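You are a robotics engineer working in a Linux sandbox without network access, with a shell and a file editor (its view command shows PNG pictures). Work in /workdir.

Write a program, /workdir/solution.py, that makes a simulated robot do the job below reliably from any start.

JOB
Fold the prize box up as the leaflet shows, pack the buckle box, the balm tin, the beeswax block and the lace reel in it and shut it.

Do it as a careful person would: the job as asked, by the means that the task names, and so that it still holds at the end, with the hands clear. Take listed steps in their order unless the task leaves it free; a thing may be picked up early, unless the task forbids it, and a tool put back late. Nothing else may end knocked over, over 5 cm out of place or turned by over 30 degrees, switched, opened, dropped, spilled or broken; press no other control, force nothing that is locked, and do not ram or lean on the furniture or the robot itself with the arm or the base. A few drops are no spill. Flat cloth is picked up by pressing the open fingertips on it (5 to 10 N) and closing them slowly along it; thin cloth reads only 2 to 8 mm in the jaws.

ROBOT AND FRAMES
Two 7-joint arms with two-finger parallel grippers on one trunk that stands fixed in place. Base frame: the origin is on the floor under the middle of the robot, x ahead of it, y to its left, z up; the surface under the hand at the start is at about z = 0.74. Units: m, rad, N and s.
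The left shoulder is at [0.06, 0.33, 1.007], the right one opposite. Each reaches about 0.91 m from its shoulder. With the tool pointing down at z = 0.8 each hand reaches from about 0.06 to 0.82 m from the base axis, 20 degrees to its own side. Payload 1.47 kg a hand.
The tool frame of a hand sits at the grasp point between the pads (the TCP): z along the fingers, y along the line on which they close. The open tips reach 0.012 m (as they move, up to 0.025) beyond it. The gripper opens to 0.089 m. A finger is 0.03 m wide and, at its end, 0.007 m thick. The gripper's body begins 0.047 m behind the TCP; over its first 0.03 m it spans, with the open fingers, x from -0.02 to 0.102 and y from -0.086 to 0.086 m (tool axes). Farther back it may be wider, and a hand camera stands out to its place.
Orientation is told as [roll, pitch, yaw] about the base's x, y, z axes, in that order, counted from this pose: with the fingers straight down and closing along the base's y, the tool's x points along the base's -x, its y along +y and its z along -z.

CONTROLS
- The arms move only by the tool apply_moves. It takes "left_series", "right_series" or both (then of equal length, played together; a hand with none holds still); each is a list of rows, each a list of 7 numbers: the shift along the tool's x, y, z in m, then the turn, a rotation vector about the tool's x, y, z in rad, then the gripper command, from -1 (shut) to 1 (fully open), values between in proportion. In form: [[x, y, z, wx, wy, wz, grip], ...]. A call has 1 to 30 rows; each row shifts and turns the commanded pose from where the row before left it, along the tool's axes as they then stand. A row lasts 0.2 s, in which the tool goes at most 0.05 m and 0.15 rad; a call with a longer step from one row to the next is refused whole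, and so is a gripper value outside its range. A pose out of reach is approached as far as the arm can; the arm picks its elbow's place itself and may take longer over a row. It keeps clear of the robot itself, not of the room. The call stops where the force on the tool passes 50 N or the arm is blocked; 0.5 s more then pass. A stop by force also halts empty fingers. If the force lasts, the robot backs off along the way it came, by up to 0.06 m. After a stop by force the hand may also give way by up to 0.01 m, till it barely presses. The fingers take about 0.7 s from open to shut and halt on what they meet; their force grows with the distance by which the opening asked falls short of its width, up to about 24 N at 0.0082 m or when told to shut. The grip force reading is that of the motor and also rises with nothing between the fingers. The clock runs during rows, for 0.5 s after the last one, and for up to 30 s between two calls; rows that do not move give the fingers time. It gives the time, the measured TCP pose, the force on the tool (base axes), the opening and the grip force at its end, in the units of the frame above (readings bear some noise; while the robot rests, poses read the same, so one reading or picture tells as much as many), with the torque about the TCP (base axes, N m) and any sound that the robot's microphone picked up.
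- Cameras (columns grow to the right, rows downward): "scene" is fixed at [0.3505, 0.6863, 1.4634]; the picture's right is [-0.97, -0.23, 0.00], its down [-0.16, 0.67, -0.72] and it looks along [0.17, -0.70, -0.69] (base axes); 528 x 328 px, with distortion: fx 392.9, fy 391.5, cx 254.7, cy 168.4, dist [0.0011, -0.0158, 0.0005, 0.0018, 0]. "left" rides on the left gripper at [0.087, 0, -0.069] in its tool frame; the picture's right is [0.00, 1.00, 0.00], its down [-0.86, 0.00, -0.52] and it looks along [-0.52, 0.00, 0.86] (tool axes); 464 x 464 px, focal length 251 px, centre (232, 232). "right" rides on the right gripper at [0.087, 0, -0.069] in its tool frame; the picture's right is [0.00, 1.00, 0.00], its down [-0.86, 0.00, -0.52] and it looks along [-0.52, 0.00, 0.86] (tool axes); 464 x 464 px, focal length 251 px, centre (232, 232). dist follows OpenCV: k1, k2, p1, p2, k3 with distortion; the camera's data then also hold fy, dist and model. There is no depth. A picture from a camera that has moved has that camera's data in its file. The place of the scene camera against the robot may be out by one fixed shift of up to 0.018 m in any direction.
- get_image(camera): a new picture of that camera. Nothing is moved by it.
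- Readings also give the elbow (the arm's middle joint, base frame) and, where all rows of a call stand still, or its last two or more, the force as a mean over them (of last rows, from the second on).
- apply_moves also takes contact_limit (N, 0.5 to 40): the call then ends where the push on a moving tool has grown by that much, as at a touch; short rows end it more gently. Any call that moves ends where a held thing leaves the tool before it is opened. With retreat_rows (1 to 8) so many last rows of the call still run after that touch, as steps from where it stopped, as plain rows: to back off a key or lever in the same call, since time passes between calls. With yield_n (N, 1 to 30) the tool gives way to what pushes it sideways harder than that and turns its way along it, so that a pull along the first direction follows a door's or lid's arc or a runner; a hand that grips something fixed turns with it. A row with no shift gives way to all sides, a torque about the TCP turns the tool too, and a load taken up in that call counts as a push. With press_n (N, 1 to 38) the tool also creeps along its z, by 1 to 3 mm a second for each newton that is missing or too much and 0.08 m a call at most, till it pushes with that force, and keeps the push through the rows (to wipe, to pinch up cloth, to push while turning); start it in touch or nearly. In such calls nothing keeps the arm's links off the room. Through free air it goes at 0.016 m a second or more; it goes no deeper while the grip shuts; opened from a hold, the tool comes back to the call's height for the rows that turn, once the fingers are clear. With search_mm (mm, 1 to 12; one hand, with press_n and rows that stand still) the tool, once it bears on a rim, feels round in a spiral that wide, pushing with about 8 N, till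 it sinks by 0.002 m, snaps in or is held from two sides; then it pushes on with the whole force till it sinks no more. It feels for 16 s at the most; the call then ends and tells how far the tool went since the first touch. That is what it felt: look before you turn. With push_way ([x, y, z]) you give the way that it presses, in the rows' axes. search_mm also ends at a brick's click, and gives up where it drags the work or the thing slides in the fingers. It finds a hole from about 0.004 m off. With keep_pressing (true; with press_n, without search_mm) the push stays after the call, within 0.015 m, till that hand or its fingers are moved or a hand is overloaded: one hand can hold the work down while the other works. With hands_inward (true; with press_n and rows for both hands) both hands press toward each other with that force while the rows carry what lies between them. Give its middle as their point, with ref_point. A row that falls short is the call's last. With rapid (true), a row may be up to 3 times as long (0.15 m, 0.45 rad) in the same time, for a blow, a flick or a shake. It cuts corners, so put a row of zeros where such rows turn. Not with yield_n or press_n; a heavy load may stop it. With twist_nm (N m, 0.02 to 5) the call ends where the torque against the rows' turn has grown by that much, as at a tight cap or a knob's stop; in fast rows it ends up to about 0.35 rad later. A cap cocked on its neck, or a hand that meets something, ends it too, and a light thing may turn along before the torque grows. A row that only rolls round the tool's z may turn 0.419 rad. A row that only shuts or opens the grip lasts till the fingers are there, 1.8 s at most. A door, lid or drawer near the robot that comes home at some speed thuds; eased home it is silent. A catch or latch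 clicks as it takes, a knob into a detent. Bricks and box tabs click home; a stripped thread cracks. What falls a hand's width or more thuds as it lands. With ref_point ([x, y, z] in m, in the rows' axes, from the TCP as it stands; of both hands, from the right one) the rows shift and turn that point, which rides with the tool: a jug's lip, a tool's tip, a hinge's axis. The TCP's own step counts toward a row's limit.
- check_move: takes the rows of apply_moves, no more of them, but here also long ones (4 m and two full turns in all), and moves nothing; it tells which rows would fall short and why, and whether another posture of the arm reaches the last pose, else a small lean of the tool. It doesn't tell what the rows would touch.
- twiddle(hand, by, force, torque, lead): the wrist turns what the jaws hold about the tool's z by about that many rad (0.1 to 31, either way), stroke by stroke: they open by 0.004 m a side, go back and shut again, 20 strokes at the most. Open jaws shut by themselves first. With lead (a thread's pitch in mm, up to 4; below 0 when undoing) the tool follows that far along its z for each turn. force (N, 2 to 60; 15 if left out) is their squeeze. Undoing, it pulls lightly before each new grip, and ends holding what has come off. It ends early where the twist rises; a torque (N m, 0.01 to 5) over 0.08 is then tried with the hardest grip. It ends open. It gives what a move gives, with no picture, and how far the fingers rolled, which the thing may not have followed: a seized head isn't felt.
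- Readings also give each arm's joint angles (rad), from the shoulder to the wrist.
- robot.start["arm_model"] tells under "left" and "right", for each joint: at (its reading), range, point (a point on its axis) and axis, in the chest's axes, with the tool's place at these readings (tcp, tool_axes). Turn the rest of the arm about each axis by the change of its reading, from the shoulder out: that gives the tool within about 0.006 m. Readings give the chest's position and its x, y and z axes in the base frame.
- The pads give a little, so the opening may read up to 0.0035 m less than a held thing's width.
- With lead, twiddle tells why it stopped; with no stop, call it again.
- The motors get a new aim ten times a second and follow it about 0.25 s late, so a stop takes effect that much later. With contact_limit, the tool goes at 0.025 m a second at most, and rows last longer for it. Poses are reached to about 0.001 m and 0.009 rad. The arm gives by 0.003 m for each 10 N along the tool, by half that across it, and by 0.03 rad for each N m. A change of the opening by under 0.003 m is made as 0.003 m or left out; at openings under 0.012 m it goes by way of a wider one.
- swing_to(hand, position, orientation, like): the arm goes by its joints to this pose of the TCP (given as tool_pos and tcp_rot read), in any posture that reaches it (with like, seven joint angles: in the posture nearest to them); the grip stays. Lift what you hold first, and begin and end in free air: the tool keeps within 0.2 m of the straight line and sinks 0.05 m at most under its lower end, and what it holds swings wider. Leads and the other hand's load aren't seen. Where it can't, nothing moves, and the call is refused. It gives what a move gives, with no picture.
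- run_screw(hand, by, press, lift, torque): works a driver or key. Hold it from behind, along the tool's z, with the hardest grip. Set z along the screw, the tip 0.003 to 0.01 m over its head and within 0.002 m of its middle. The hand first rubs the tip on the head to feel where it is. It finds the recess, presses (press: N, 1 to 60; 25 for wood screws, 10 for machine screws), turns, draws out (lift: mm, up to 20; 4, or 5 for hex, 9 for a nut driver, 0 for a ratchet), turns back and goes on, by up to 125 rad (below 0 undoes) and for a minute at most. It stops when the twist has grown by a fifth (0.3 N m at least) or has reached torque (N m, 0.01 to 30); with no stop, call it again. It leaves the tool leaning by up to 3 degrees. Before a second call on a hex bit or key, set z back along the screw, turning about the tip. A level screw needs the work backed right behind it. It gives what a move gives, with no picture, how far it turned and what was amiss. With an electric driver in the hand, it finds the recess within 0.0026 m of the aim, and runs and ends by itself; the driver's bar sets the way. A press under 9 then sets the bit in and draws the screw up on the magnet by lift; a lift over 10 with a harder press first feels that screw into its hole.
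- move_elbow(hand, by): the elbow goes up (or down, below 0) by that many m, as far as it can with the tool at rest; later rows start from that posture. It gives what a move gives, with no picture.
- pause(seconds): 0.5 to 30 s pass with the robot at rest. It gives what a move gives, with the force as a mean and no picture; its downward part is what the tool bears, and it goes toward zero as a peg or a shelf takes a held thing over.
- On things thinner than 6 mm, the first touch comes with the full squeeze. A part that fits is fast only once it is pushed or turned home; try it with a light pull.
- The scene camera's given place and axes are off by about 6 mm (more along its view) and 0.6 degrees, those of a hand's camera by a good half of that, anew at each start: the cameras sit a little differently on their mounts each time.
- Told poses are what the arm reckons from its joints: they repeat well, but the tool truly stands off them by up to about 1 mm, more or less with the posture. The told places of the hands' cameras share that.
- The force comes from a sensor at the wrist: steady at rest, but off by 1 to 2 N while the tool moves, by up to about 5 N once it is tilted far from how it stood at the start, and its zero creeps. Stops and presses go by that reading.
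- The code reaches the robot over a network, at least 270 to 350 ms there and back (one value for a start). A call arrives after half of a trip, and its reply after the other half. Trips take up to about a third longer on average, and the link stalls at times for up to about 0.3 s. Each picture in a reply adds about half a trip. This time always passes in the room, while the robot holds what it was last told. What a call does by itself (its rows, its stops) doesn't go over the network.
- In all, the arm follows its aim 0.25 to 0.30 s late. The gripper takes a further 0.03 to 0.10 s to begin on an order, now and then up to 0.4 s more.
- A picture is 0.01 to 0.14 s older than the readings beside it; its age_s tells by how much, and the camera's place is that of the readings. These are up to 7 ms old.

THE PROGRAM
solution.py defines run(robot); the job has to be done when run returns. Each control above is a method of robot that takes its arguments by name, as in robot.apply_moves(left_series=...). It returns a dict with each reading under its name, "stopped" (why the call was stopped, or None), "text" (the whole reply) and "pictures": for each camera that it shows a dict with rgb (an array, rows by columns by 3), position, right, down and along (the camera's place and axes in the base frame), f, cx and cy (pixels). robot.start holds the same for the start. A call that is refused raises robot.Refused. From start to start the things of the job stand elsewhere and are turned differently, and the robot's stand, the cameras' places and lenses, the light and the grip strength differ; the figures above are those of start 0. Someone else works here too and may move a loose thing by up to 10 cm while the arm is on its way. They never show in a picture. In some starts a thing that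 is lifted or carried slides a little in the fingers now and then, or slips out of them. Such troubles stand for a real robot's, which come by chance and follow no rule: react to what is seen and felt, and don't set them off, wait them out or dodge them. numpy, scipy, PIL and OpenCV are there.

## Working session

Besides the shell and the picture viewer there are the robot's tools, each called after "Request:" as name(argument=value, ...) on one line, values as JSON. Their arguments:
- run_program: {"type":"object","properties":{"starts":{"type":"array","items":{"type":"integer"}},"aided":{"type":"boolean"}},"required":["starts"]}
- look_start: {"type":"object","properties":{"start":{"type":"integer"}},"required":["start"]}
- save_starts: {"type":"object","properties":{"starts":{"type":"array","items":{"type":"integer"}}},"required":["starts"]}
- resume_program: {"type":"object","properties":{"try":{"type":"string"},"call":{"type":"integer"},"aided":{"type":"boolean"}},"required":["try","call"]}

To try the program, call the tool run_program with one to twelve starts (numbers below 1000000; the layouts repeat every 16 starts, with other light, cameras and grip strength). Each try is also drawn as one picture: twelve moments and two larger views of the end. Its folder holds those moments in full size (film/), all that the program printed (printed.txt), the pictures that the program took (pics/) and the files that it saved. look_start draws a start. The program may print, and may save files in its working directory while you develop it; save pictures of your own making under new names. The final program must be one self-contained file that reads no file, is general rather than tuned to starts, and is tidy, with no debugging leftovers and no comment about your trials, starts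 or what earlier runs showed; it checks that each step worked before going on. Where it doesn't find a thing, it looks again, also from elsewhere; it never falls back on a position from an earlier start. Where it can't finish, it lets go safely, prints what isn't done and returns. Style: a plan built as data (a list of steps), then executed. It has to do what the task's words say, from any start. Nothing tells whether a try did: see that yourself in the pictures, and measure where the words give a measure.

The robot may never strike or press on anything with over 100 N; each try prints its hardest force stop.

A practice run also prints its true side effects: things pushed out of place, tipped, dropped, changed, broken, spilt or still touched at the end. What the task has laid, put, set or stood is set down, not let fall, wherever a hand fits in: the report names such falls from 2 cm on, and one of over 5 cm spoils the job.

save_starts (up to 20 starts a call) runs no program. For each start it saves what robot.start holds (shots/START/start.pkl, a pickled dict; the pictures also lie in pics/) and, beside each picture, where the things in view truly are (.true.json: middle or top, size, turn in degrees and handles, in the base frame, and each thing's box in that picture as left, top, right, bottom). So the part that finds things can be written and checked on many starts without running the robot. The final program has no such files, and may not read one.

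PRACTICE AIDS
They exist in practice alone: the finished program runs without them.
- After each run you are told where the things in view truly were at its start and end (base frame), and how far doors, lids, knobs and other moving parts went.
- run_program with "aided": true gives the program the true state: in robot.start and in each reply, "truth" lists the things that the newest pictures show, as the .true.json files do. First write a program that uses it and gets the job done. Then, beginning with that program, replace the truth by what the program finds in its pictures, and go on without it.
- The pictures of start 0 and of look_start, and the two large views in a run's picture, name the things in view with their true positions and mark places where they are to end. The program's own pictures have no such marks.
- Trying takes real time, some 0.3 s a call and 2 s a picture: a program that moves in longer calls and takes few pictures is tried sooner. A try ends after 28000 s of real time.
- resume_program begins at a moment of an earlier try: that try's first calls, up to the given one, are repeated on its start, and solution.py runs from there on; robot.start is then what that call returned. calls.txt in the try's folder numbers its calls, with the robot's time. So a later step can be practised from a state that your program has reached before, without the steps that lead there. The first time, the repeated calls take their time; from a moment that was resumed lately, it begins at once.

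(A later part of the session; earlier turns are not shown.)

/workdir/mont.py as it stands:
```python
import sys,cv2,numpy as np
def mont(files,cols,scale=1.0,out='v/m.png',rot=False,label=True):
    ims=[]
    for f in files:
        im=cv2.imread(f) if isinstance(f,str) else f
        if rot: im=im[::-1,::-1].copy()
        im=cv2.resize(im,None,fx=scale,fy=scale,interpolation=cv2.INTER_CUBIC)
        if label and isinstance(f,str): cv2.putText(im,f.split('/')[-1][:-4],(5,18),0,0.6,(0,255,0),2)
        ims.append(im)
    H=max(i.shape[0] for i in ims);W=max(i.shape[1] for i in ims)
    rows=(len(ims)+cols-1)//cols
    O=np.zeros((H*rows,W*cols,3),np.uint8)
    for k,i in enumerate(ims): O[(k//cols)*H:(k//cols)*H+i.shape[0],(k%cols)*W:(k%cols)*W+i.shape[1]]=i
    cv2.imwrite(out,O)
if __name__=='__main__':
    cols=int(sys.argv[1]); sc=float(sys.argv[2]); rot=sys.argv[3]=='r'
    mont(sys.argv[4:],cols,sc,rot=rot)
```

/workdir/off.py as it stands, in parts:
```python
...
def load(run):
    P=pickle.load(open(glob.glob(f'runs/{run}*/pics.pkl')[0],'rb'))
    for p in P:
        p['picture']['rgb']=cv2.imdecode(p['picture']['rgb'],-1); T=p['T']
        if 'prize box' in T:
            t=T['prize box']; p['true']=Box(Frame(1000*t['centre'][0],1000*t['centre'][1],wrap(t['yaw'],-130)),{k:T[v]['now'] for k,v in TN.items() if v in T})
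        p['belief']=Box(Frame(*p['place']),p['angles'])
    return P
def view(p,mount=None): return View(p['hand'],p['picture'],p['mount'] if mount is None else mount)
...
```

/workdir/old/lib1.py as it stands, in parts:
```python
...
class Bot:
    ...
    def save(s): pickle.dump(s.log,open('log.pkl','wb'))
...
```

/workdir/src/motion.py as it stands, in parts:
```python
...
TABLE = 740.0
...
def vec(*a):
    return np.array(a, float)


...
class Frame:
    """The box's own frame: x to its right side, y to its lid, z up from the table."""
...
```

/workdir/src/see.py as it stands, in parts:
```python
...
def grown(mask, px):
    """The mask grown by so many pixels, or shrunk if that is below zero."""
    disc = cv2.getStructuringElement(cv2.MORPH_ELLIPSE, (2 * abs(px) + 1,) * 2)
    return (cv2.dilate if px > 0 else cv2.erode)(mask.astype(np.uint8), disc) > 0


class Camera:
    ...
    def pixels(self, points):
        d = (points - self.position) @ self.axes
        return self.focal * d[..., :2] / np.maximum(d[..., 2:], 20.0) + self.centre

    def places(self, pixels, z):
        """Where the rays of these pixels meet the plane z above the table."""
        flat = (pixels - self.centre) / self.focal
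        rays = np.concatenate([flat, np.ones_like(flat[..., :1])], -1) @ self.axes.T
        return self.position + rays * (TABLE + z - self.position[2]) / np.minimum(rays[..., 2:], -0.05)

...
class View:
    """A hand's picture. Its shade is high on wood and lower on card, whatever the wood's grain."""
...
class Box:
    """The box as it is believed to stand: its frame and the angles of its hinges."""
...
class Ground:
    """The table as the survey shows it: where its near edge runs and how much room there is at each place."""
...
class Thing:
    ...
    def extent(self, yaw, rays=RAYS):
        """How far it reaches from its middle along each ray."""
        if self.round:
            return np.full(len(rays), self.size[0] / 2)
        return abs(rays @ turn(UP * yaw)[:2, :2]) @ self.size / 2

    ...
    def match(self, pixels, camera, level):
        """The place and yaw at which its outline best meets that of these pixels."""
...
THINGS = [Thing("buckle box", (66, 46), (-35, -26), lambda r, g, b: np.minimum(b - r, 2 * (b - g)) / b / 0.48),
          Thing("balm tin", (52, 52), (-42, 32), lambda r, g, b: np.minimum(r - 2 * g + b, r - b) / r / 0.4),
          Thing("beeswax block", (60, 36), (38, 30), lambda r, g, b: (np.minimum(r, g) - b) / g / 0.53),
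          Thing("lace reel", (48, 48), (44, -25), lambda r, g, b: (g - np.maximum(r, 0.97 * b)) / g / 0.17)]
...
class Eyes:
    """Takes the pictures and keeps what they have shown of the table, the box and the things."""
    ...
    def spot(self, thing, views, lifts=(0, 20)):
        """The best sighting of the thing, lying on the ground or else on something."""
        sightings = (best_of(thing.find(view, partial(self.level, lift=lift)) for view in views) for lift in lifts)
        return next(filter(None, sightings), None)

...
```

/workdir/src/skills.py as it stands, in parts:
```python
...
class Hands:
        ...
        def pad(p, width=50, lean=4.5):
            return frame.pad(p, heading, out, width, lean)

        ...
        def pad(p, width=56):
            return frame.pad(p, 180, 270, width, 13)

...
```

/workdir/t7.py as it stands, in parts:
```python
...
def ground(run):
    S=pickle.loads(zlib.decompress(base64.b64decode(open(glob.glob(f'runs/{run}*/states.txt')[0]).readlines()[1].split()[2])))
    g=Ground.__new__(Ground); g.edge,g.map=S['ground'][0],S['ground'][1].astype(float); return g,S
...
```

```bash
cd /workdir; R=runs/057_start22; M=$(find $R -name moves.txt); sed -n '/^\[4\]/,/^\[5\]/p' $M | cut -c1-170 | head -60; grep -h -A1 "lift_front" runs/05[0-7]*/moves.txt | grep -B1 "^[0-9]* lift_front t=[0-9.]* lF[^R]*$" | grep " R(0,-1[0-9]\| R(-0,-1[0-9]\| R(1,-1[0-9]\| R(-1,-1[0-9]" -A1 | cut -c1-130 | head -50
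```

```text
[4] roll the front over and lock its tabs (call 139) q63,-2,-16,120,-1,62,136 q17,-10,-7,121,-1,68,-94
140 press t=376.7 L(-44,-3,137) e130 R(75,271,30) e20 box(3,2) 1/0 left hand out of reach, approached as far as the arm can: row 17 (row 17: the arm would meet the other 
141 let_go t=380.2 L(-44,-3,137) e1 R(76,263,89) e1 box(3,2) 1/0 
142 withdraw t=383.4 L(-300,74,199) e2 box(3,2) 1/0 
143 withdraw t=386.2 R(203,-52,200) e1 box(3,2) 1/0 
144 withdraw t=388.3 L(-301,75,200) e1 box(3,2) 1/0 
145 go t=392.1 L(-301,75,200) e1 R(64,61,220) e1 box(3,2) 1/0 
  look 146 t=392 [ 380. -311.  -76.] s=0.99/1032 err(-1.8,-2.0,-0.8) RFE=86/78
147 press t=398.3 L(-18,-12,10) e1 R(75,273,11) e1 box(2,2) 1/0 
148 press t=399.8 L(-17,-11,5) e1 R(75,273,4) e2 rF(-1,-0,2) box(2,2) 1/0 
149 press t=401.1 L(-17,-11,4) e3 lF(-1,0,4) R(75,273,4) e7 rF(-2,-5,12) box(2,2) 1/0 
150 press t=402.2 L(-17,-11,4) e3 lF(-1,0,4) R(75,273,3) e8 rF(-2,-7,14) box(2,2) 1/0 
151 press t=403.2 L(-17,-11,4) e4 lF(-1,0,6) R(75,273,3) e9 rF(-2,-7,16) box(2,2) 1/0 
152 drag t=407.9 L(-155,13,4) e5 lF(3,-0,6) R(93,187,4) e12 rF(1,5,12) box(-88,-14) -24/0 LS=82 
153 drag t=409.8 L(-18,-12,12) e1 R(75,273,13) e1 box(52,4) 13/0 
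154 go t=413.9 L(-284,-126,200) e1 R(63,60,220) e1 box(52,4) 13/0 
  look 155 t=414 [ 338. -223. -102.] s=0.90/894 err(-1.3,-3.1,-0.7) RS=105/87 LS=79/82 RFE=86/77 LFE=90/84 LBE=91/86
156 go t=416.2 L(-304,-63,200) e0 R(63,60,220) e0 box(1,3) 1/0 
  look 157 t=416 [ 338. -224. -102.] s=0.97/937 err(-0.7,-2.8,-0.6) RS=101/87 LS=83/82 RFE=86/77 LBE=93/86
158 press t=422.2 L(-20,-9,10) e0 R(72,271,10) e1 box(1,3) 1/0 
159 press t=423.7 L(-20,-9,4) e1 R(72,271,4) e2 rF(0,-2,4) box(1,3) 1/0 
160 press t=425.0 L(-20,-9,4) e2 lF(-1,-1,4) R(72,271,3) e6 rF(1,-6,12) box(1,3) 1/0 
161 press t=426.1 L(-20,-9,4) e3 lF(-1,-2,5) R(72,271,3) e7 rF(1,-7,15) box(1,3) 1/0 
162 drag t=428.4 L(-71,5,4) e3 lF(2,-1,4) R(77,265,4) e10 rF(-1,4,11) box(-13,2) -3/0 
163 drag t=430.3 L(-20,-9,12) e0 R(72,271,13) e1 box(37,-3) 9/0 
164 go t=434.0 L(-284,-126,200) e1 R(64,60,219) e0 box(37,-3) 9/0 
  look 165 t=434 [ 337. -208. -106.] s=0.95/896 err(-0.7,-3.0,-0.7) RS=105/87 RFE=86/77 LBE=93/86
166 press t=439.7 L(-21,-9,11) e1 R(72,271,10) e1 box(1,3) 1/0 
167 press t=441.2 L(-20,-8,5) e1 lF(-0,0,2) R(72,271,4) e2 rF(0,-1,4) box(1,3) 1/0 
168 press t=442.4 L(-20,-8,4) e2 lF(-1,-0,4) R(72,271,3) e7 rF(1,-5,13) box(1,3) 1/0 
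169 press t=443.5 L(-20,-8,4) e3 lF(-2,-1,6) R(72,271,3) e8 rF(1,-6,15) box(1,3) 1/0 
170 drag t=445.5 L(-55,5,5) e4 lF(3,-0,5) R(74,273,4) e9 rF(0,-1,14) box(-2,4) -0/0 
171 drag t=447.4 L(-20,-9,12) e0 R(72,271,12) e1 box(35,-3) 8/0 
172 go t=451.1 L(-283,-126,200) e0 R(64,60,220) e0 box(35,-3) 8/0 
173 unwind t=453.0 R(64,60,219) e0 box(35,-3) 8/0 
  look 174 t=453 [ 339. -205. -106.] s=0.95/899 err(-1.4,-2.9,-0.4) RS=105/87 RFE=86/77 LBE=93/86
175 press t=458.8 L(-20,-9,11) e1 R(71,271,10) e1 box(1,3) 0/0 
176 press t=460.4 L(-20,-9,5) e1 R(71,272,4) e3 rF(1,-1,4) box(1,3) 0/0 
177 press t=461.6 L(-20,-8,4) e3 lF(-2,-1,4) R(71,272,4) e7 rF(2,-5,12) box(1,3) 0/0 
178 press t=462.7 L(-20,-8,4) e3 lF(-2,-1,4) R(71,272,4) e8 rF(2,-7,16) box(1,3) 0/0 
179 press t=463.9 L(-20,-8,4) e4 lF(-2,-1,4) R(71,272,4) e8 rF(2,-7,16) box(1,3) 0/0 
180 press t=464.9 L(-20,-8,5) e5 lF(-2,-2,6) R(71,273,4) e9 rF(2,-6,15) box(1,3) 0/0 
181 drag t=466.7 L(-51,5,5) e6 lF(2,-1,6) R(72,274,4) e10 rF(1,0,12) box(-2,5) 0/0 
182 drag t=468.6 L(-21,-8,12) e0 R(71,271,12) e0 box(31,-4) 7/0 
183 go t=472.3 L(-283,-126,200) e0 R(64,61,219) e1 box(31,-4) 7/0 
  look 184 t=472 [ 340. -202. -107.] s=0.96/890 err(-0.8,-2.5,-0.2) RS=105/87 RFE=86/77 LBE=93/86
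185 press t=478.1 L(-21,-8,11) e1 R(71,273,10) e1 box(1,2) 0/0 
186 press t=479.6 L(-20,-8,4) e1 lF(-0,-0,2) R(72,273,4) e2 rF(0,-1,3) box(1,2) 0/0 
187 press t=480.9 L(-20,-8,4) e2 lF(-1,-0,4) R(72,273,4) e7 rF(2,-5,13) box(1,2) 0/0 
188 press t=482.0 L(-20,-8,4) e3 lF(-2,-1,6) R(72,273,4) e9 rF(2,-6,15) box(1,2) 0/0 
189 drag t=483.8 L(-49,3,5) e4 lF(2,-1,5) R(73,275,4) e9 rF(0,-2,13) box(-3,5) 0/0 
190 drag t=485.7 L(-21,-8,12) e0 R(72,273,13) e1 box(28,-3) 7/0 
191 go t=489.4 L(-283,-126,200) e1 R(63,60,220) e1 box(28,-3) 7/0 
192 unwind t=491.4 L(-283,-127,200) e0 box(28,-3) 7/0 
  look 193 t=491 [ 342. -199. -108.] s=0.95/908 err(-0.9,-2.3,-1.0) RS=104/87 RFE=86/77 LBE=93/86
194 press t=497.1 L(-22,-7,10) e2 R(72,272,11) e1 box(1,2) 1/0 
195 press t=498.6 L(-22,-7,4) e1 R(71,272,4) e2 rF(0,-1,3) box(1,2) 1/0 
196 press t=499.9 L(-22,-7,4) e2 lF(-1,-0,4) R(71,272,4) e7 rF(1,-5,12) box(1,2) 1/0 
197 press t=501.0 L(-22,-7,4) e3 lF(-1,-1,6) R(71,272,4) e8 rF(2,-7,16) box(1,2) 1/0 
198 drag t=502.7 L(-46,3,5) e4 lF(2,-2,5) R(72,274,4) e9 rF(1,-1,13) box(-3,5) 0/0 
120 lift_front t=342.5 lF(0,-0,28) R(0,-15,78) e1 w40 rF(-0,-3,2) box(2,5) 0/0 RFE=94 LFE=94 FW=91 WT=46 IW=13 
121 lift_front t=344.3 lF(1,-0,27) rF(-0,-3,2) box(2,5) -1/0 
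--
141 lift_front t=384.6 lF(0,0,26) R(-1,-16,78) e1 w41 rF(-1,-3,3) box(4,4) 0/0 RFE=96 LFE=94 FW=91 WT=45 IW=13 
142 lift_front t=386.4 lF(-0,0,26) rF(-1,-3,3) box(4,4) 0/0 
--
227 lift_front t=632.1 lF(1,0,24) R(-0,-15,79) e1 w40 rF(-1,-4,3) box(2,5) 0/0 RFE=91 LFE=93 FW=91 WT=46 IW=13 
228 lift_front t=633.9 lF(1,0,24) rF(-1,-3,2) box(2,5) 0/0 
--
150 lift_front t=378.1 lF(1,1,26) R(-0,-17,78) e1 w41 rF(-0,-3,2) box(3,2) 0/0 RFE=92 LFE=94 FW=91 WT=46 IW=13 
151 lift_front t=380.0 lF(1,1,26) rF(-0,-3,2) box(3,2) 0/0 
--
304 lift_front t=722.3 lF(0,1,24) R(-0,-13,78) e1 w40 rF(0,-3,2) box(3,7) 1/0 RFE=95 LFE=96 FW=91 WT=46 IW=13 
305 lift_front t=724.1 lF(0,1,24) rF(-0,-3,2) box(3,7) 1/0 
--
147 lift_front t=391.3 lF(1,2,25) R(-1,-17,78) e1 w40 rF(-0,-4,2) box(3,3) -0/0 RFE=92 LFE=93 FW=91 WT=47 IW=13 
148 lift_front t=393.1 lF(1,2,25) rF(-1,-3,2) box(3,3) -0/0 
--
141 lift_front t=376.8 lF(0,-1,25) R(0,-18,80) e3 w40 box(2,2) 0/0 
142 lift_front t=378.6 lF(0,-1,25) box(2,2) 0/0 
--
184 lift_front t=474.2 lF(1,-2,26) R(0,-17,81) e4 w40 rF(1,-3,3) box(3,3) 0/0 RFE=93 LFE=97 FW=91 WT=42 IW=13 
185 lift_front t=476.0 lF(0,-2,26) rF(1,-2,3) box(3,3) 0/0 
```

```bash
cd /workdir; for f in runs/05[2-7]*/moves.txt; do echo $f; grep " drag " $f | awk 'NR%2==1{a=$0} NR%2==0{print a " => " $0}' | sed -E 's/^[0-9]+ drag t=[0-9.]+ //; s/=> .*box/=> box/' | cut -c1-150; done | head -70; grep -n "def drag" -A22 old/src_052/skills.py | head -40; ls old
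```

```text
runs/052_start18/moves.txt
L(5,-78,5) e8 lF(-1,3,8) R(-5,188,5) e9 rF(3,3,8) box(8,-57) 14/0  => box(-11,9) -4/0 
runs/052_start19/moves.txt
L(87,-80,9) e8 lF(-1,2,8) R(-127,72,4) e7 rF(1,4,8) box(70,-64) 47/0  => box(-15,14) -23/0 
L(-36,-54,4) e7 lF(2,2,8) R(-95,203,4) e7 rF(1,3,7) box(-28,-29) 21/0  => box(0,9) -8/0 
L(-19,-13,4) e7 lF(3,2,8) R(16,249,4) e7 rF(3,1,9) box(-7,7) 7/0  => box(-3,9) -2/0 
runs/052_start22/moves.txt
L(-14,-31,4) e8 lF(-3,-2,8) R(-209,139,4) e5 rF(4,4,8) box(-13,-8) 37/0  => box(-6,5) -29/0 
L(-7,-19,5) e7 lF(-3,1,7) R(-107,227,4) e7 rF(5,2,8) box(-1,2) 19/0  => box(0,2) -18/0 
L(-8,-15,4) e7 lF(-3,1,7) R(-21,252,4) e6 rF(4,-1,9) box(5,4) 9/0  => box(2,2) -10/0 
L(-12,-14,4) e7 lF(-3,0,8) R(18,253,4) e7 rF(5,-1,9) box(5,4) 5/0  => box(3,3) -5/0 
L(-17,-16,5) e7 lF(-1,3,7) R(33,248,4) e8 rF(5,-1,8) box(-1,2) 3/0  => box(3,3) -2/0 
runs/052_start25/moves.txt
L(26,-44,6) e9 lF(-2,0,6) R(-169,117,4) e1 box(42,-11) 19/0  => box(-2,-8) -50/0 
L(2,-36,6) e7 lF(-2,-1,7) R(-195,123,5) e4 rF(3,3,9) box(7,-11) 33/0  => box(-8,1) -35/0 
L(-7,-30,5) e8 lF(-5,-0,8) R(-175,164,5) e6 rF(3,3,8) box(2,-11) 28/0  => box(-5,-1) -30/0 
L(-15,-13,5) e7 lF(-3,1,7) R(-71,239,5) e6 rF(5,1,9) box(1,0) 13/0  => box(-4,-2) -16/0 
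L(-16,-8,6) e7 lF(-3,1,8) R(-13,252,5) e7 rF(4,0,8) box(1,1) 7/0  => box(-3,-2) -8/0 
L(-23,-11,5) e6 lF(0,2,6) R(16,249,5) e8 rF(5,-2,9) box(-6,1) 4/0  => box(-1,3) -4/0 
runs/053_start25/moves.txt
L(1,3,5) e6 lF(-3,-2,9) R(186,184,5) e9 rF(-3,2,8) box(24,2) -15/0  => box(-6,6) 15/0 
L(-40,-15,5) e6 lF(-1,1,7) R(-103,238,5) e7 rF(5,0,10) box(-21,1) 15/0  => box(5,-3) -14/0 
L(2,-1,6) e3 lF(-1,-1,5) R(185,185,5) e13 rF(-4,2,10) box(26,-2) -20/0  => box(-0,4) 9/0 
L(-42,-20,6) e3 lF(-0,1,5) R(-103,239,5) e11 rF(6,-0,11) box(-29,1) 20/0  => box(-2,3) -9/0 
L(-64,-14,5) e5 lF(-1,-3,8) R(219,197,5) e8 rF(-3,2,9) box(25,2) -24/0  => box(-5,6) 5/0 
L(-65,-84,5) e6 lF(-1,2,6) R(-100,267,5) e6 rF(4,-0,10) box(-22,-1) 22/0  => box(6,0) -8/0 
L(-66,-12,5) e2 lF(-0,-1,3) R(221,195,4) e3 rF(-2,1,4) box(20,7) -19/0  => box(-11,7) 10/0 
L(-64,-86,5) e2 lF(-2,1,4) R(-101,267,5) e3 rF(3,0,6) box(-20,-1) 20/0  => box(7,-1) -10/0 
L(2,3,5) e6 lF(-1,-2,8) R(185,184,5) e8 rF(-3,2,7) box(26,2) -18/0  => box(-4,6) 12/0 
L(-42,-18,5) e7 lF(-0,-0,8) R(-104,235,5) e6 rF(3,1,7) box(-21,-2) 16/0  => box(4,-3) -14/0 
L(-65,-11,5) e3 lF(-0,-2,7) R(217,202,5) e14 rF(-4,2,14) box(25,2) -25/0  => box(-3,4) 4/0 
L(-66,-88,5) e4 lF(-1,1,6) R(-99,268,5) e13 rF(6,0,13) box(-27,-1) 24/0  => box(0,4) -6/0 
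runs/054_start22/moves.txt
L(-63,-193,4) e5 lF(0,3,5) R(-177,146,4) e8 rF(3,2,11) box(-56,-85) 37/0  => box(4,22) -6/0 
L(-63,-79,5) e3 lF(-1,2,6) R(43,265,4) e10 rF(4,3,10) box(-1,-7) 6/0  => box(-1,9) -1/0 
runs/054_start25/moves.txt
L(53,-110,7) e5 lF(-2,-0,5) R(-190,150,4) e6 rF(3,4,12) box(3,-30) 50/0  => box(-36,21) -19/0 
L(28,-138,6) e5 lF(-3,1,7) R(-174,155,5) e11 rF(3,2,9) box(3,-50) 45/0  => box(-17,16) -14/0 
L(-44,-82,5) e5 lF(-2,1,7) R(19,273,5) e16 rF(6,1,14) box(6,-7) 10/0  => box(-8,4) -3/0 
runs/054_start28/moves.txt
L(-141,-50,4) e5 lF(2,-2,6) R(127,196,5) e13 rF(-2,5,12) box(-40,-19) -19/0  => box(14,10) 6/0 
L(-82,-58,4) e5 lF(2,-1,6) R(88,261,5) e13 rF(-2,4,10) box(-1,-4) -3/0  => box(10,2) 2/0 
runs/055_start25/moves.txt
runs/056_start25/moves.txt
runs/057_start22/moves.txt
L(5,-94,4) e4 lF(-3,-1,6) R(-245,163,4) e9 rF(3,3,10) box(-30,-10) 54/0  => box(-7,9) -15/0 
L(-26,-83,4) e4 lF(-4,1,8) R(-35,281,4) e11 rF(6,-1,14) box(3,8) 21/0  => box(-3,9) -4/0 
L(-13,-24,4) e4 lF(-4,1,7) R(59,276,4) e12 rF(0,3,11) box(2,1) 4/0  => box(-1,4) -1/0 
L(-155,13,4) e5 lF(3,-0,6) R(93,187,4) e12 rF(1,5,12) box(-88,-14) -24/0 LS=82  => box(52,4) 13/0 
L(-71,5,4) e3 lF(2,-1,4) R(77,265,4) e10 rF(-1,4,11) box(-13,2) -3/0  => box(37,-3) 9/0 
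L(-55,5,5) e4 lF(3,-0,5) R(74,273,4) e9 rF(0,-1,14) box(-2,4) -0/0  => box(35,-3) 8/0 
L(-51,5,5) e6 lF(2,-1,6) R(72,274,4) e10 rF(1,0,12) box(-2,5) 0/0  => box(31,-4) 7/0 
L(-49,3,5) e4 lF(2,-1,5) R(73,275,4) e9 rF(0,-2,13) box(-3,5) 0/0  => box(28,-3) 7/0 
L(-46,3,5) e4 lF(2,-2,5) R(72,274,4) e9 rF(1,-1,13) box(-3,5) 0/0  => box(23,-2) 6/0 
L(-42,0,4) e4 lF(2,-1,4) R(72,274,4) e9 rF(1,-4,14) box(-2,5) -0/0  => box(21,-1) 5/0 
L(-39,-1,4) e5 lF(3,-1,5) R(72,274,4) e9 rF(1,-2,13) box(-3,6) 0/0  => box(17,0) 4/0 
L(-35,-4,5) e5 lF(3,-1,5) R(72,274,4) e10 rF(0,-3,15) box(-1,3) 0/0  => box(16,-1) 4/0 
L(-34,-3,5) e4 lF(2,-1,4) R(71,274,4) e8 rF(2,-4,14) box(-1,4) -0/0  => box(13,-1) 3/0 
L(-31,-3,5) e4 lF(2,-2,5) R(71,274,4) e9 rF(2,-4,14) box(-3,5) 0/0  => box(9,1) 3/0 
L(-28,-5,5) e5 lF(2,-0,5) R(71,273,4) e9 rF(2,-4,15) box(0,3) 1/0  => box(9,2) 3/0 
L(-27,-6,4) e4 lF(1,-1,5) R(71,273,4) e10 rF(1,-4,16) box(1,4) 1/0  => box(8,1) 2/0 
L(-27,-5,5) e4 lF(1,-1,6) R(71,273,4) e9 rF(1,-4,15) box(-1,3) 0/0  => box(7,2) 2/0 
L(-24,-7,4) e5 lF(3,-1,4) R(71,273,4) e9 rF(2,-5,17) box(0,3) 1/0  => box(7,1) 2/0 
runs/057_start25/moves.txt
L(55,-114,7) e5 lF(-2,-0,5) R(-188,145,4) e6 rF(2,3,9) box(9,-33) 50/0  => box(-31,18) -19/0 
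L(27,-138,5) e5 lF(-3,1,7) R(-177,153,5) e11 rF(4,3,10) box(2,-47) 46/0  => box(-14,17) -14/0 
L(-14,-21,6) e5 lF(-2,0,7) R(17,275,5) e13 rF(6,-0,13) box(-0,-6) 8/0  => box(-7,2) -4/0 
runs/057_start28/moves.txt
L(-140,-6,4) e5 lF(1,-3,6) R(127,240,5) e13 rF(-2,4,12) box(-34,13) -18/0  => box(24,1) 7/0 
L(-72,-50,4) e5 lF(2,1,5) R(89,206,5) e14 rF(-0,5,11) box(-38,-38) -10/0  => box(11,6) 4/0 
56:    def drag(self, places, spots=((-30, -20), (55, 230)), forces=(9, 9), pace=15):
57-        """Slides the open blank along under a finger tip of each hand, by a good part of a quarter turn at most."""
58-        places = places[abs(places[:, 2] - places[0, 2]) < 72]
59-        middle, stands = Frame(*places[len(places) // 2]), {}
60-        for hand, spot in zip(HANDS, spots):
61-            heading = outward(hand, middle.point((*spot, 0))) - middle.yaw
62-            lean = next((lean for lean in range(8, 28, 2) if
63-                         stretch(hand, placed(places, [spot - WRIST * sin(lean) * way(heading)[:2]])).max() < 0), 28)
64-            stands[hand] = (*spot, 3), UP, heading, -lean * way(heading)
65-        self.press({hand: self.frame.touch(*stand) for hand, stand in stands.items()}, dict(zip(HANDS, forces)))
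66-        sunk = {hand: self.arms.pose[hand].tip - self.frame.touch(*stand).tip for hand, stand in stands.items()}
67-        self.move({hand: at(1e3, *[Frame(*place).touch(*stand).moved(sunk[hand]) for place in paced(places, pace)])
68-                   for hand, stand in stands.items()})
69-        self.eyes.box = Box(Frame(*places[-1]), self.eyes.box.angles)
70-        self.move({hand: at(4, self.arms.pose[hand].at_height(12)) for hand in HANDS})
71-
72-    def pinch(self, hand, heading, **meanwhile):
73-        """Takes the box by its front wall."""
74-        pose = self.frame.pose((0, -73.2, 18), heading, grip=grip_for(36))
75-        self.move({hand: self.travel(hand, pose) + at(20, pose), **meanwhile})
76-        self.move({hand: at(5, pose.but(grip=grip_for(18)), *[pose.but(grip=-1)] * 3)})
77-        if not 1.5 < self.arms.width(hand) < 14:
78-            raise Trouble("the front wall is not between the fingers")
e1.py
e10.py
e11.py
e12.py
e13.py
e14.py
e15.py
e2.py
e3.py
e4.py
e5.py
e6.py
e7.py
e8.py
e9.py
lib0.py
lib1.py
src0
src_052
```

```bash
cd /workdir; cat t9.py; cat t6.py | head -40; cat > t10.py <<'E'
# all sightings of things in all logged pictures versus the truth
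import sys,glob,pickle,zlib,base64
exec(''.join(open(f'src/{n}.py').read() for n in ('motion','see')))
np.set_printoptions(suppress=True,precision=1,linewidth=200)
for R in sys.argv[1:]:
  for d in sorted(glob.glob(f'runs/{R}*')):
    P=pickle.load(open(d+'/pics.pkl','rb'))
    S=pickle.loads(zlib.decompress(base64.b64decode(open(d+'/states.txt').readlines()[-1].split()[2])))
    e=Eyes(None); e.ground=Ground.__new__(Ground); e.ground.edge,e.ground.map=S['ground'][0],S['ground'][1].astype(float)
    print(d,len(P))
    for p in P:
        pic=dict(p['picture']); pic['rgb']=cv2.imdecode(pic['rgb'],1); v=View(p['hand'],pic,p['mount']); e.box=Box(Frame(*p['place']),p['angles'])
        o=''
        for t in THINGS:
            s=e.spot(t,[v]); T=p['T'].get(t.name)
            if s and T:
                err=np.linalg.norm(s.place[:2]-1000*vec(*T['centre'][:2]))
                if err>25: o+=f' FALSE {t.name} {s.miss:.1f} {s.place}'
                elif 'survey' in p['by']: o+=f' {t.name[:4]} {s.miss:.1f}/{err:.0f}'
        if o: print(' ',p['n'],p['by'][1:3],o)
E
python t10.py 057
```

```text
exec(open('off.py').read())
P=load(sys.argv[1]); ims=[]; k=0
for p in P:
    if 'survey' in p['by'][:3]: continue
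    T=p['T'].get(sys.argv[2]); print(p['n'],p['by'][1],T and (T['centre'],T['tilt']))
    ims.append(draw(view(p),None,'rgb',1)[:330])
    if len(ims)==int(sys.argv[3]): break
mont(ims,4,0.8)
exec(open('off.py').read())
names=[s.name for s in PLAN]
for run in sys.argv[1:]:
  for d in sorted(glob.glob(f'runs/{run}*')):
    P=load(d[5:]); print(d)
    for p in P:
        if 'look' not in p['by'][:3] or 'true' not in p: continue
        v=[view(p)]; t=p['true']; step=PLAN[names.index(p['step'])]
        states=step.states if 'bring' not in p['by'] else ()
        if p['belief'].angles['inner wall']==90: p['belief']=p['belief'].folded(LOCKED); t=t.folded(LOCKED)
        b=locate(p['belief'],v,states,p['loose']); s=b.support(v,2); c=t.frame.local(b.frame.origin)
        o=f"  {p['n']:3d} {p['step'][:22]:22s} s={s[0]/max(s[1],1):.2f}/{s[1]:.0f} err({c[0]:.1f},{c[1]:.1f},{b.frame.yaw-t.frame.yaw:.1f})"
        for k in SH:
            if abs(t.angles[k]-b.angles[k])>4 and k not in('wall top','inner wall'): o+=f" {SH[k]}={b.angles[k]:.0f}/{t.angles[k]:.0f}"
        print(o)
runs/057_start22 73
  2 ['survey', 'do']  buck 1.6/4 balm 3.0/5 lace 3.3/4
  3 ['survey', 'do']  lace 2.5/2
  6 ['survey', 'do']  buck 1.0/1 lace 1.1/1
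  7 ['survey', 'do']  lace 0.5/3
  496 ['survey', 'seek']  buck 3.4/2 balm 0.9/2 bees 3.9/2 lace 3.5/0
  500 ['survey', 'seek']  lace 0.6/2
runs/057_start25 46
  3 ['survey', 'do']  buck 3.2/5
  7 ['survey', 'do']  buck 2.8/5 balm 3.3/9 bees 3.4/6 lace 0.7/6
  8 ['survey', 'do']  FALSE beeswax block 3.2 [1050.4  -51.4  740. ]
  61 ['over_box', 'look']  FALSE beeswax block 4.0 [ 495.2 -454.6  760. ]
runs/057_start28 56
  2 ['survey', 'do']  buck 1.2/3
  3 ['survey', 'do']  buck 1.7/4
  6 ['survey', 'do']  buck 0.6/2 balm 2.6/4 bees 3.4/2 lace 0.5/1
```

```bash
cd /workdir; cat off.py; cat > t11.py <<'E'
exec(open('off.py').read())
ims=[]
for d in sorted(glob.glob('runs/05[2-7]*')):
    try: P=load(d[5:])
    except Exception as ex: print(d,ex); continue
    T=None
    for p in P:
        T=p['T'].get('beeswax block') or T
    for p in P[:4]:
        if 'survey' not in p['by']: continue
        T=next((q['T']['beeswax block'] for q in P if 'beeswax block' in q['T']),None)
        if not T: continue
        v=view(p); px=v.camera.pixels(1000*vec(*T['centre'])).astype(int)
        if not (20<px[0]<444 and 20<px[1]<385): continue
        rgb=np.pad(v.rgb,((50,50),(50,50),(0,0)))[px[1]:px[1]+100,px[0]:px[0]+100]
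        sc=THINGS[2].colour(*rgb.transpose(2,0,1)+4)
        im=np.vstack([rgb,np.repeat((sc.clip(0,1.3)*196)[...,None],3,2)]).astype(np.uint8)
        ims.append(cv2.resize(im,None,fx=1.5,fy=1.5)); print(d,p['n'],px,T['size'])
from PIL import Image
while len(ims)%8: ims.append(ims[0]*0)
Image.fromarray(np.vstack([np.hstack(ims[i:i+8]) for i in range(0,len(ims),8)])).save('v/m.png')
E
python t11.py
```

```text
for f in ('motion','see','route','skills','job'): exec(open(f'src/{f}.py').read())
import pickle,glob,time,sys
from mont import mont
np.set_printoptions(precision=1,suppress=True,linewidth=200)
SH={'right side':'RS','left side':'LS','right front ear':'RFE','left front ear':'LFE','right back ear':'RBE','left back ear':'LBE','front wall':'FW','wall top':'WT','inner wall':'IW','back wall':'BW','lid':'LID','flap':'FL','right wing':'RW','left wing':'LW'}
TN={k:'prize box '+{'flap':'lid flap','right wing':'right lid wing','left wing':'left lid wing'}.get(k,k) for k in SH}
def load(run):
    P=pickle.load(open(glob.glob(f'runs/{run}*/pics.pkl')[0],'rb'))
    for p in P:
        p['picture']['rgb']=cv2.imdecode(p['picture']['rgb'],-1); T=p['T']
        if 'prize box' in T:
            t=T['prize box']; p['true']=Box(Frame(1000*t['centre'][0],1000*t['centre'][1],wrap(t['yaw'],-130)),{k:T[v]['now'] for k,v in TN.items() if v in T})
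        p['belief']=Box(Frame(*p['place']),p['angles'])
    return P
def view(p,mount=None): return View(p['hand'],p['picture'],p['mount'] if mount is None else mount)
def draw(v,box,what='rgb',k=2,crop=None):
    im=v.rgb[...,::-1] if what=='rgb' else np.dstack([np.clip((v.shade+0.9)/1.2,0,1)*255]*3)
    im=cv2.resize(im.astype(np.uint8),None,fx=k,fy=k,interpolation=cv2.INTER_CUBIC)
    if box is not None:
        for x,y in box.visible(v)[2]: cv2.circle(im,(int((x+.5)*k*16-8),int((y+.5)*k*16-8)),14,(0,0,255),-1,cv2.LINE_AA,4)
    return im[crop[0]*k:crop[1]*k] if crop else im
runs/052_start18 2 [215 270] [0.06, 0.036, 0.019]
runs/052_start18 7 [210 141] [0.06, 0.036, 0.019]
runs/052_start19 2 [240 266] [0.06, 0.036, 0.019]
runs/052_start19 6 [244 133] [0.06, 0.036, 0.019]
runs/052_start22 2 [125 205] [0.06, 0.036, 0.019]
runs/052_start22 3 [399 205] [0.06, 0.036, 0.019]
runs/052_start25 2 [272 334] [0.06, 0.036, 0.019]
runs/052_start25 7 [283 250] [0.06, 0.036, 0.019]
runs/053_start25 list index out of range
runs/054_start22 2 [125 205] [0.06, 0.036, 0.019]
runs/054_start22 3 [399 205] [0.06, 0.036, 0.019]
runs/054_start25 2 [272 334] [0.06, 0.036, 0.019]
runs/054_start25 7 [283 212] [0.06, 0.036, 0.019]
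runs/054_start28 2 [225 306] [0.06, 0.036, 0.019]
runs/054_start28 3 [435 306] [0.06, 0.036, 0.019]
runs/054_start28 6 [222 163] [0.06, 0.036, 0.019]
runs/056_start25 366 [270 335] [0.06, 0.036, 0.019]
runs/056_start25 369 [282 213] [0.06, 0.036, 0.019]
runs/057_start22 2 [125 205] [0.06, 0.036, 0.019]
runs/057_start22 3 [400 205] [0.06, 0.036, 0.019]
runs/057_start25 2 [272 334] [0.06, 0.036, 0.019]
runs/057_start25 7 [284 212] [0.06, 0.036, 0.019]
runs/057_start28 2 [225 306] [0.06, 0.036, 0.019]
runs/057_start28 3 [435 306] [0.06, 0.036, 0.019]
runs/057_start28 6 [222 163] [0.06, 0.036, 0.019]
```

View /workdir/v/m.png

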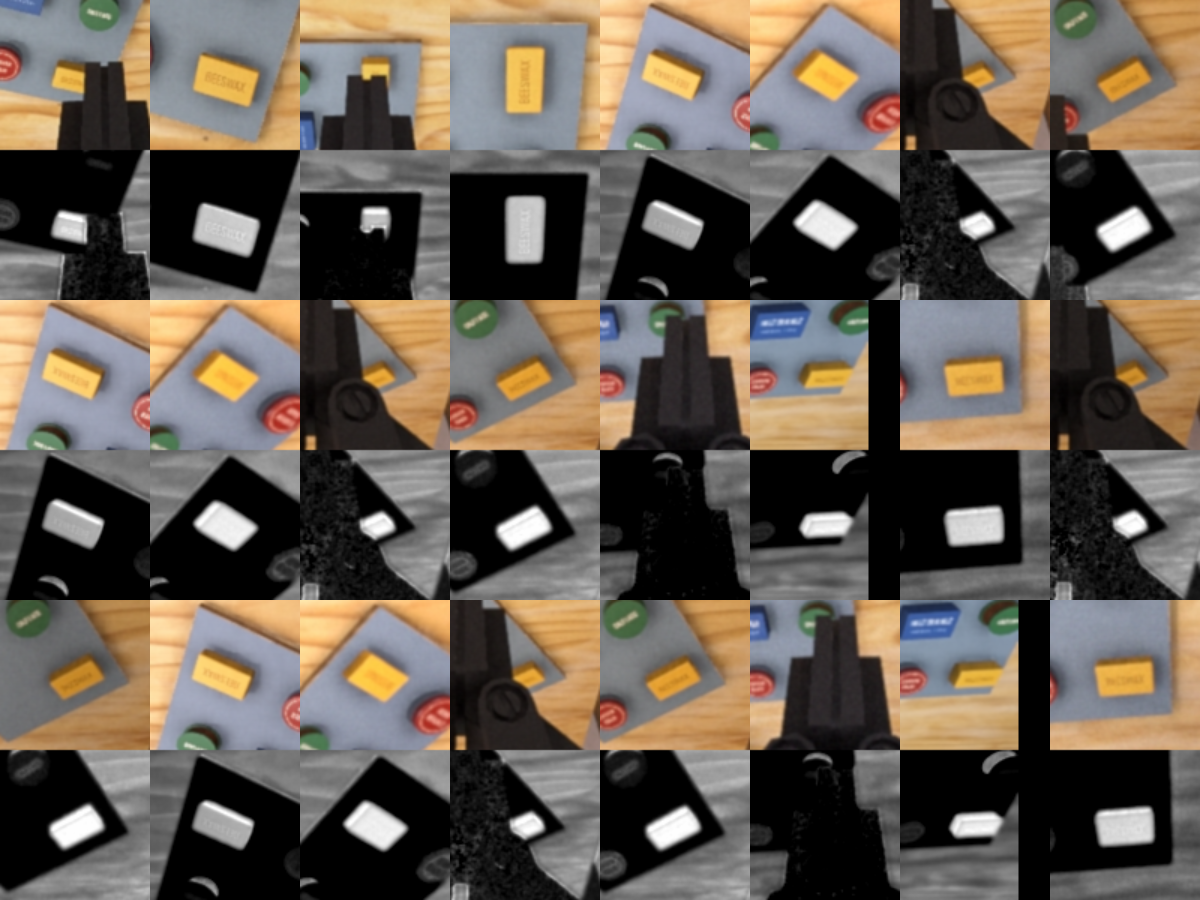

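```bash
cd /workdir; cat > t12.py <<'E'
exec(open('off.py').read())
import zlib,base64
rows=[]
for d in sorted(glob.glob('runs/05[247]*')):
    P=load(d[5:])
    S=pickle.loads(zlib.decompress(base64.b64decode(open(d+'/states.txt').readlines()[-1].split()[2])))
    if not S['ground']: continue
    e=Eyes(None); e.ground=Ground.__new__(Ground); e.ground.edge,e.ground.map=S['ground'][0],S['ground'][1].astype(float)
    for p in P:
        v=view(p); e.box=p['belief']
        for t in THINGS:
            T=p['T'].get(t.name) or next((q['T'][t.name] for q in P if t.name in q['T']),None)
            score=t.colour(*v.rgb.transpose(2,0,1)+4)
            for least in (0.45,0.65,0.85):
                mask=grown(grown(score>least,1),-1).astype(np.uint8)
                for patch in cv2.findContours(mask,cv2.RETR_LIST,cv2.CHAIN_APPROX_SIMPLE)[0]:
                    hull=cv2.convexHull(patch)
                    if cv2.contourArea(hull)<150 or cv2.contourArea(patch,oriented=True)>0: continue
                    px=hull[:,0].astype(float); seen=t.match(px,v.camera,e.level)
                    if seen.miss>9: continue
                    z=seen.place[2]-TABLE; cam=v.camera
                    rim=cam.places(px,z+t.HEIGHT)[:,:2]; sn,foot=(rim@t.RAYS.T).max(0),t.RAYS@cam.position[:2]
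                    shrink=1-t.HEIGHT/(cam.position[2]-TABLE-z); top=seen.place[:2]@t.RAYS.T+t.extent(seen.yaw)
                    m=sn-np.maximum(top,foot+shrink*(top-foot))
                    inside=cv2.fillConvexPoly(np.zeros_like(mask),hull,1)>0
                    con=np.percentile(score[inside],70)-np.median(score[grown(inside,6)&~grown(inside,2)])
                    err=np.linalg.norm(seen.place[:2]-1000*vec(*T['centre'][:2])) if T else 999
                    rows.append((d[5:],p['n'],t.name,p['by'][1],least,m.mean(),m.std(),con,np.percentile(score[inside],70),err,cv2.contourArea(patch)/cv2.contourArea(hull),np.linalg.norm(seen.place-cam.position),*seen.place[:2]))
pickle.dump(rows,open('v/rows.pkl','wb'))
E
time python t12.py; python - <<'E'
import pickle,numpy as np
np.set_printoptions(precision=2,suppress=True,linewidth=200)
R=pickle.load(open('/workdir/v/rows.pkl','rb'))
for n in ('buckle box','balm tin','beeswax block','lace reel'):
    for least in (.45,.65,.85):
        a=np.array([r[5:12] for r in R if r[2]==n and r[4]==least and r[9]<8])
        if len(a): print(n,least,len(a),'mean',np.percentile(a[:,0],[5,50,95]),'std',np.percentile(a[:,1],[5,50,95]),'con',np.percentile(a[:,2],[0,5,50]),'lvl',np.percentile(a[:,3],[0,5,50]),'solid',np.percentile(a[:,5],[0,5,50]))
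    f=[r for r in R if r[2]==n and r[9]>25 and r[7]>0.25 and r[6]<4 and abs(r[5])<6]
    for r in f[:25]: print('   F',r[0],r[1],r[3],r[4],np.array(r[5:]))
E
```

```text
buckle box 0.45 176 mean [-6.37 -3.4  -0.52] std [0.4  1.08 4.23] con [0.67 0.74 2.4 ] lvl [0.8  0.81 1.01] solid [0.82 0.85 0.97]
buckle box 0.65 177 mean [-7.91 -4.2  -1.57] std [0.45 1.27 3.92] con [0.67 0.74 2.36] lvl [0.81 0.82 1.01] solid [0.69 0.7  0.97]
buckle box 0.85 143 mean [-8.38 -5.07 -2.12] std [0.63 1.31 2.48] con [0.66 0.71 2.24] lvl [0.89 0.92 1.03] solid [0.49 0.6  0.97]
balm tin 0.45 97 mean [-7.65 -1.91  2.26] std [0.14 1.84 3.74] con [0.66 1.09 1.41] lvl [0.75 1.01 1.2 ] solid [0.46 0.95 0.98]
balm tin 0.65 80 mean [-7.37 -1.76  1.83] std [0.19 1.28 2.96] con [0.11 0.46 1.51] lvl [0.76 0.92 1.26] solid [0.15 0.24 0.98]
balm tin 0.85 81 mean [-7.13 -2.28  1.41] std [0.15 1.44 2.83] con [0.22 0.54 1.5 ] lvl [0.76 1.09 1.29] solid [0.11 0.22 0.98]
   F 052_start25 537 survey 0.45 [  -4.7     4.      0.26    0.49  279.13    0.31  739.72 1107.68  189.1 ]
   F 057_start22 348 over_box 0.45 [ -1.84   3.01   0.25   0.55 545.02   0.71 603.07 -59.53   3.69]
   F 057_start22 456 over_box 0.45 [ -5.76   3.02   0.45   0.48 311.42   0.49 516.11 203.54 -39.38]
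   F 057_start22 483 pick 0.45 [  -5.41    3.72    0.33    0.66  334.52    0.92  436.5   467.55 -219.46]
beeswax block 0.45 67 mean [-4.04 -3.12 -0.25] std [0.58 1.11 1.57] con [0.45 0.77 1.32] lvl [0.79 0.86 1.2 ] solid [0.57 0.96 0.97]
beeswax block 0.65 75 mean [-5.25 -4.14 -0.71] std [0.6  1.24 1.86] con [0.46 0.52 1.31] lvl [0.81 0.88 1.18] solid [0.52 0.95 0.97]
beeswax block 0.85 75 mean [-7.96 -5.42 -2.2 ] std [0.63 1.45 2.9 ] con [0.51 0.61 1.31] lvl [0.87 0.92 1.2 ] solid [0.46 0.9  0.97]
   F 052_start18 2 survey 0.45 [  -3.61    3.23    0.47    0.61  502.46    0.94  887.85  942.93 -161.93]
   F 052_start19 39 over_box 0.45 [  1.34   3.31   0.37   0.56  84.09   0.69 573.43 530.57 304.39]
   F 052_start22 46 over_box 0.45 [  2.51   3.97   0.51   0.63 104.9    0.82 539.45 377.17 119.3 ]
   F 052_start25 2 survey 0.45 [  -5.2     3.1     0.45    0.66  512.16    0.9   966.2  1059.19 -117.06]
   F 052_start25 2 survey 0.65 [   1.96    2.77    0.34    0.69  650.81    0.8  1051.33 1086.76 -262.63]
   F 052_start25 8 survey 0.45 [  -1.69    3.53    0.45    0.64  451.24    0.95  719.35 1043.52  -53.41]
   F 052_start25 61 over_box 0.65 [   1.26    3.89    0.48    0.72  857.66    0.82  503.7   501.61 -506.92]
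   F 052_start25 65 over_box 0.65 [   1.17    3.79    0.46    0.72  859.16    0.83  504.06  501.73 -508.54]
   F 052_start25 113 over_box 0.65 [   1.51    3.99    0.47    0.72  863.17    0.82  505.36  496.4  -510.99]
   F 052_start25 133 over_box 0.65 [   1.37    3.88    0.45    0.72  861.22    0.83  505.04  497.   -509.14]
   F 052_start25 189 over_box 0.65 [   1.05    3.81    0.45    0.72  861.67    0.83  503.35  500.54 -510.79]
   F 052_start25 380 seek 0.65 [ -0.03   3.94   0.57   0.81 339.55   0.89 409.76 439.92 236.16]
   F 052_start25 398 survey 0.45 [  -1.19    3.29    0.45    0.64  454.57    0.94  720.24 1044.3   -56.98]
   F 052_start25 403 survey 0.65 [   0.84    3.97    0.37    0.68  622.84    0.86  829.38 1045.74 -252.46]
   F 052_start25 404 survey 0.45 [  -1.69    3.49    0.45    0.64  454.52    0.94  720.48 1045.07  -56.35]
   F 052_start25 409 survey 0.65 [   1.08    3.33    0.35    0.68  618.55    0.8   826.53 1043.47 -248.79]
   F 052_start25 410 survey 0.45 [  -1.73    3.71    0.45    0.63  454.74    0.94  720.96 1045.23  -56.5 ]
   F 052_start25 415 survey 0.65 [   0.38    3.2     0.36    0.68  622.64    0.88  829.45 1045.06 -252.57]
   F 052_start25 416 survey 0.45 [  -1.73    3.54    0.44    0.64  454.72    0.95  720.48 1045.14  -56.55]
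   F 052_start25 427 survey 0.65 [   1.14    3.97    0.38    0.68  620.96    0.84  828.83 1044.98 -250.74]
   F 052_start25 428 survey 0.45 [  -0.97    3.28    0.45    0.64  454.63    0.94  719.56 1044.47  -56.94]
   F 052_start25 430 survey 0.65 [   0.49    3.12    0.3     0.68  632.41    0.79 1030.79 1066.85 -252.47]
   F 052_start25 433 survey 0.65 [   1.15    3.66    0.35    0.69  620.22    0.87  827.81 1043.34 -250.72]
   F 052_start25 434 survey 0.45 [  -1.      3.23    0.45    0.63  454.83    0.93  719.9  1044.94  -56.83]
   F 052_start25 436 survey 0.65 [   1.64    3.57    0.33    0.68  629.74    0.9  1028.58 1065.48 -250.17]
lace reel 0.45 94 mean [-3.35 -0.39  0.2 ] std [0.16 0.4  2.38] con [1.23 1.5  1.9 ] lvl [1.24 1.37 1.6 ] solid [0.59 0.73 0.97]
lace reel 0.65 92 mean [-5.63 -1.19 -0.3 ] std [0.14 0.49 3.1 ] con [1.23 1.51 1.9 ] lvl [1.25 1.37 1.62] solid [0.6  0.7  0.97]
lace reel 0.85 86 mean [-7.13 -2.37 -0.6 ] std [0.13 1.6  3.08] con [1.23 1.49 1.89] lvl [1.26 1.37 1.63] solid [0.63 0.72 0.97]
   F 052_start18 328 over_box 0.45 [  -4.27    1.48    0.96    0.68  102.75    0.74  327.08  453.85 -143.52]
   F 052_start19 356 over_box 0.45 [  -4.      1.55    0.9     0.6   101.37    0.76  335.83  498.15 -113.99]
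real	0m32.275s
user	0m32.596s
sys	0m1.586s
```

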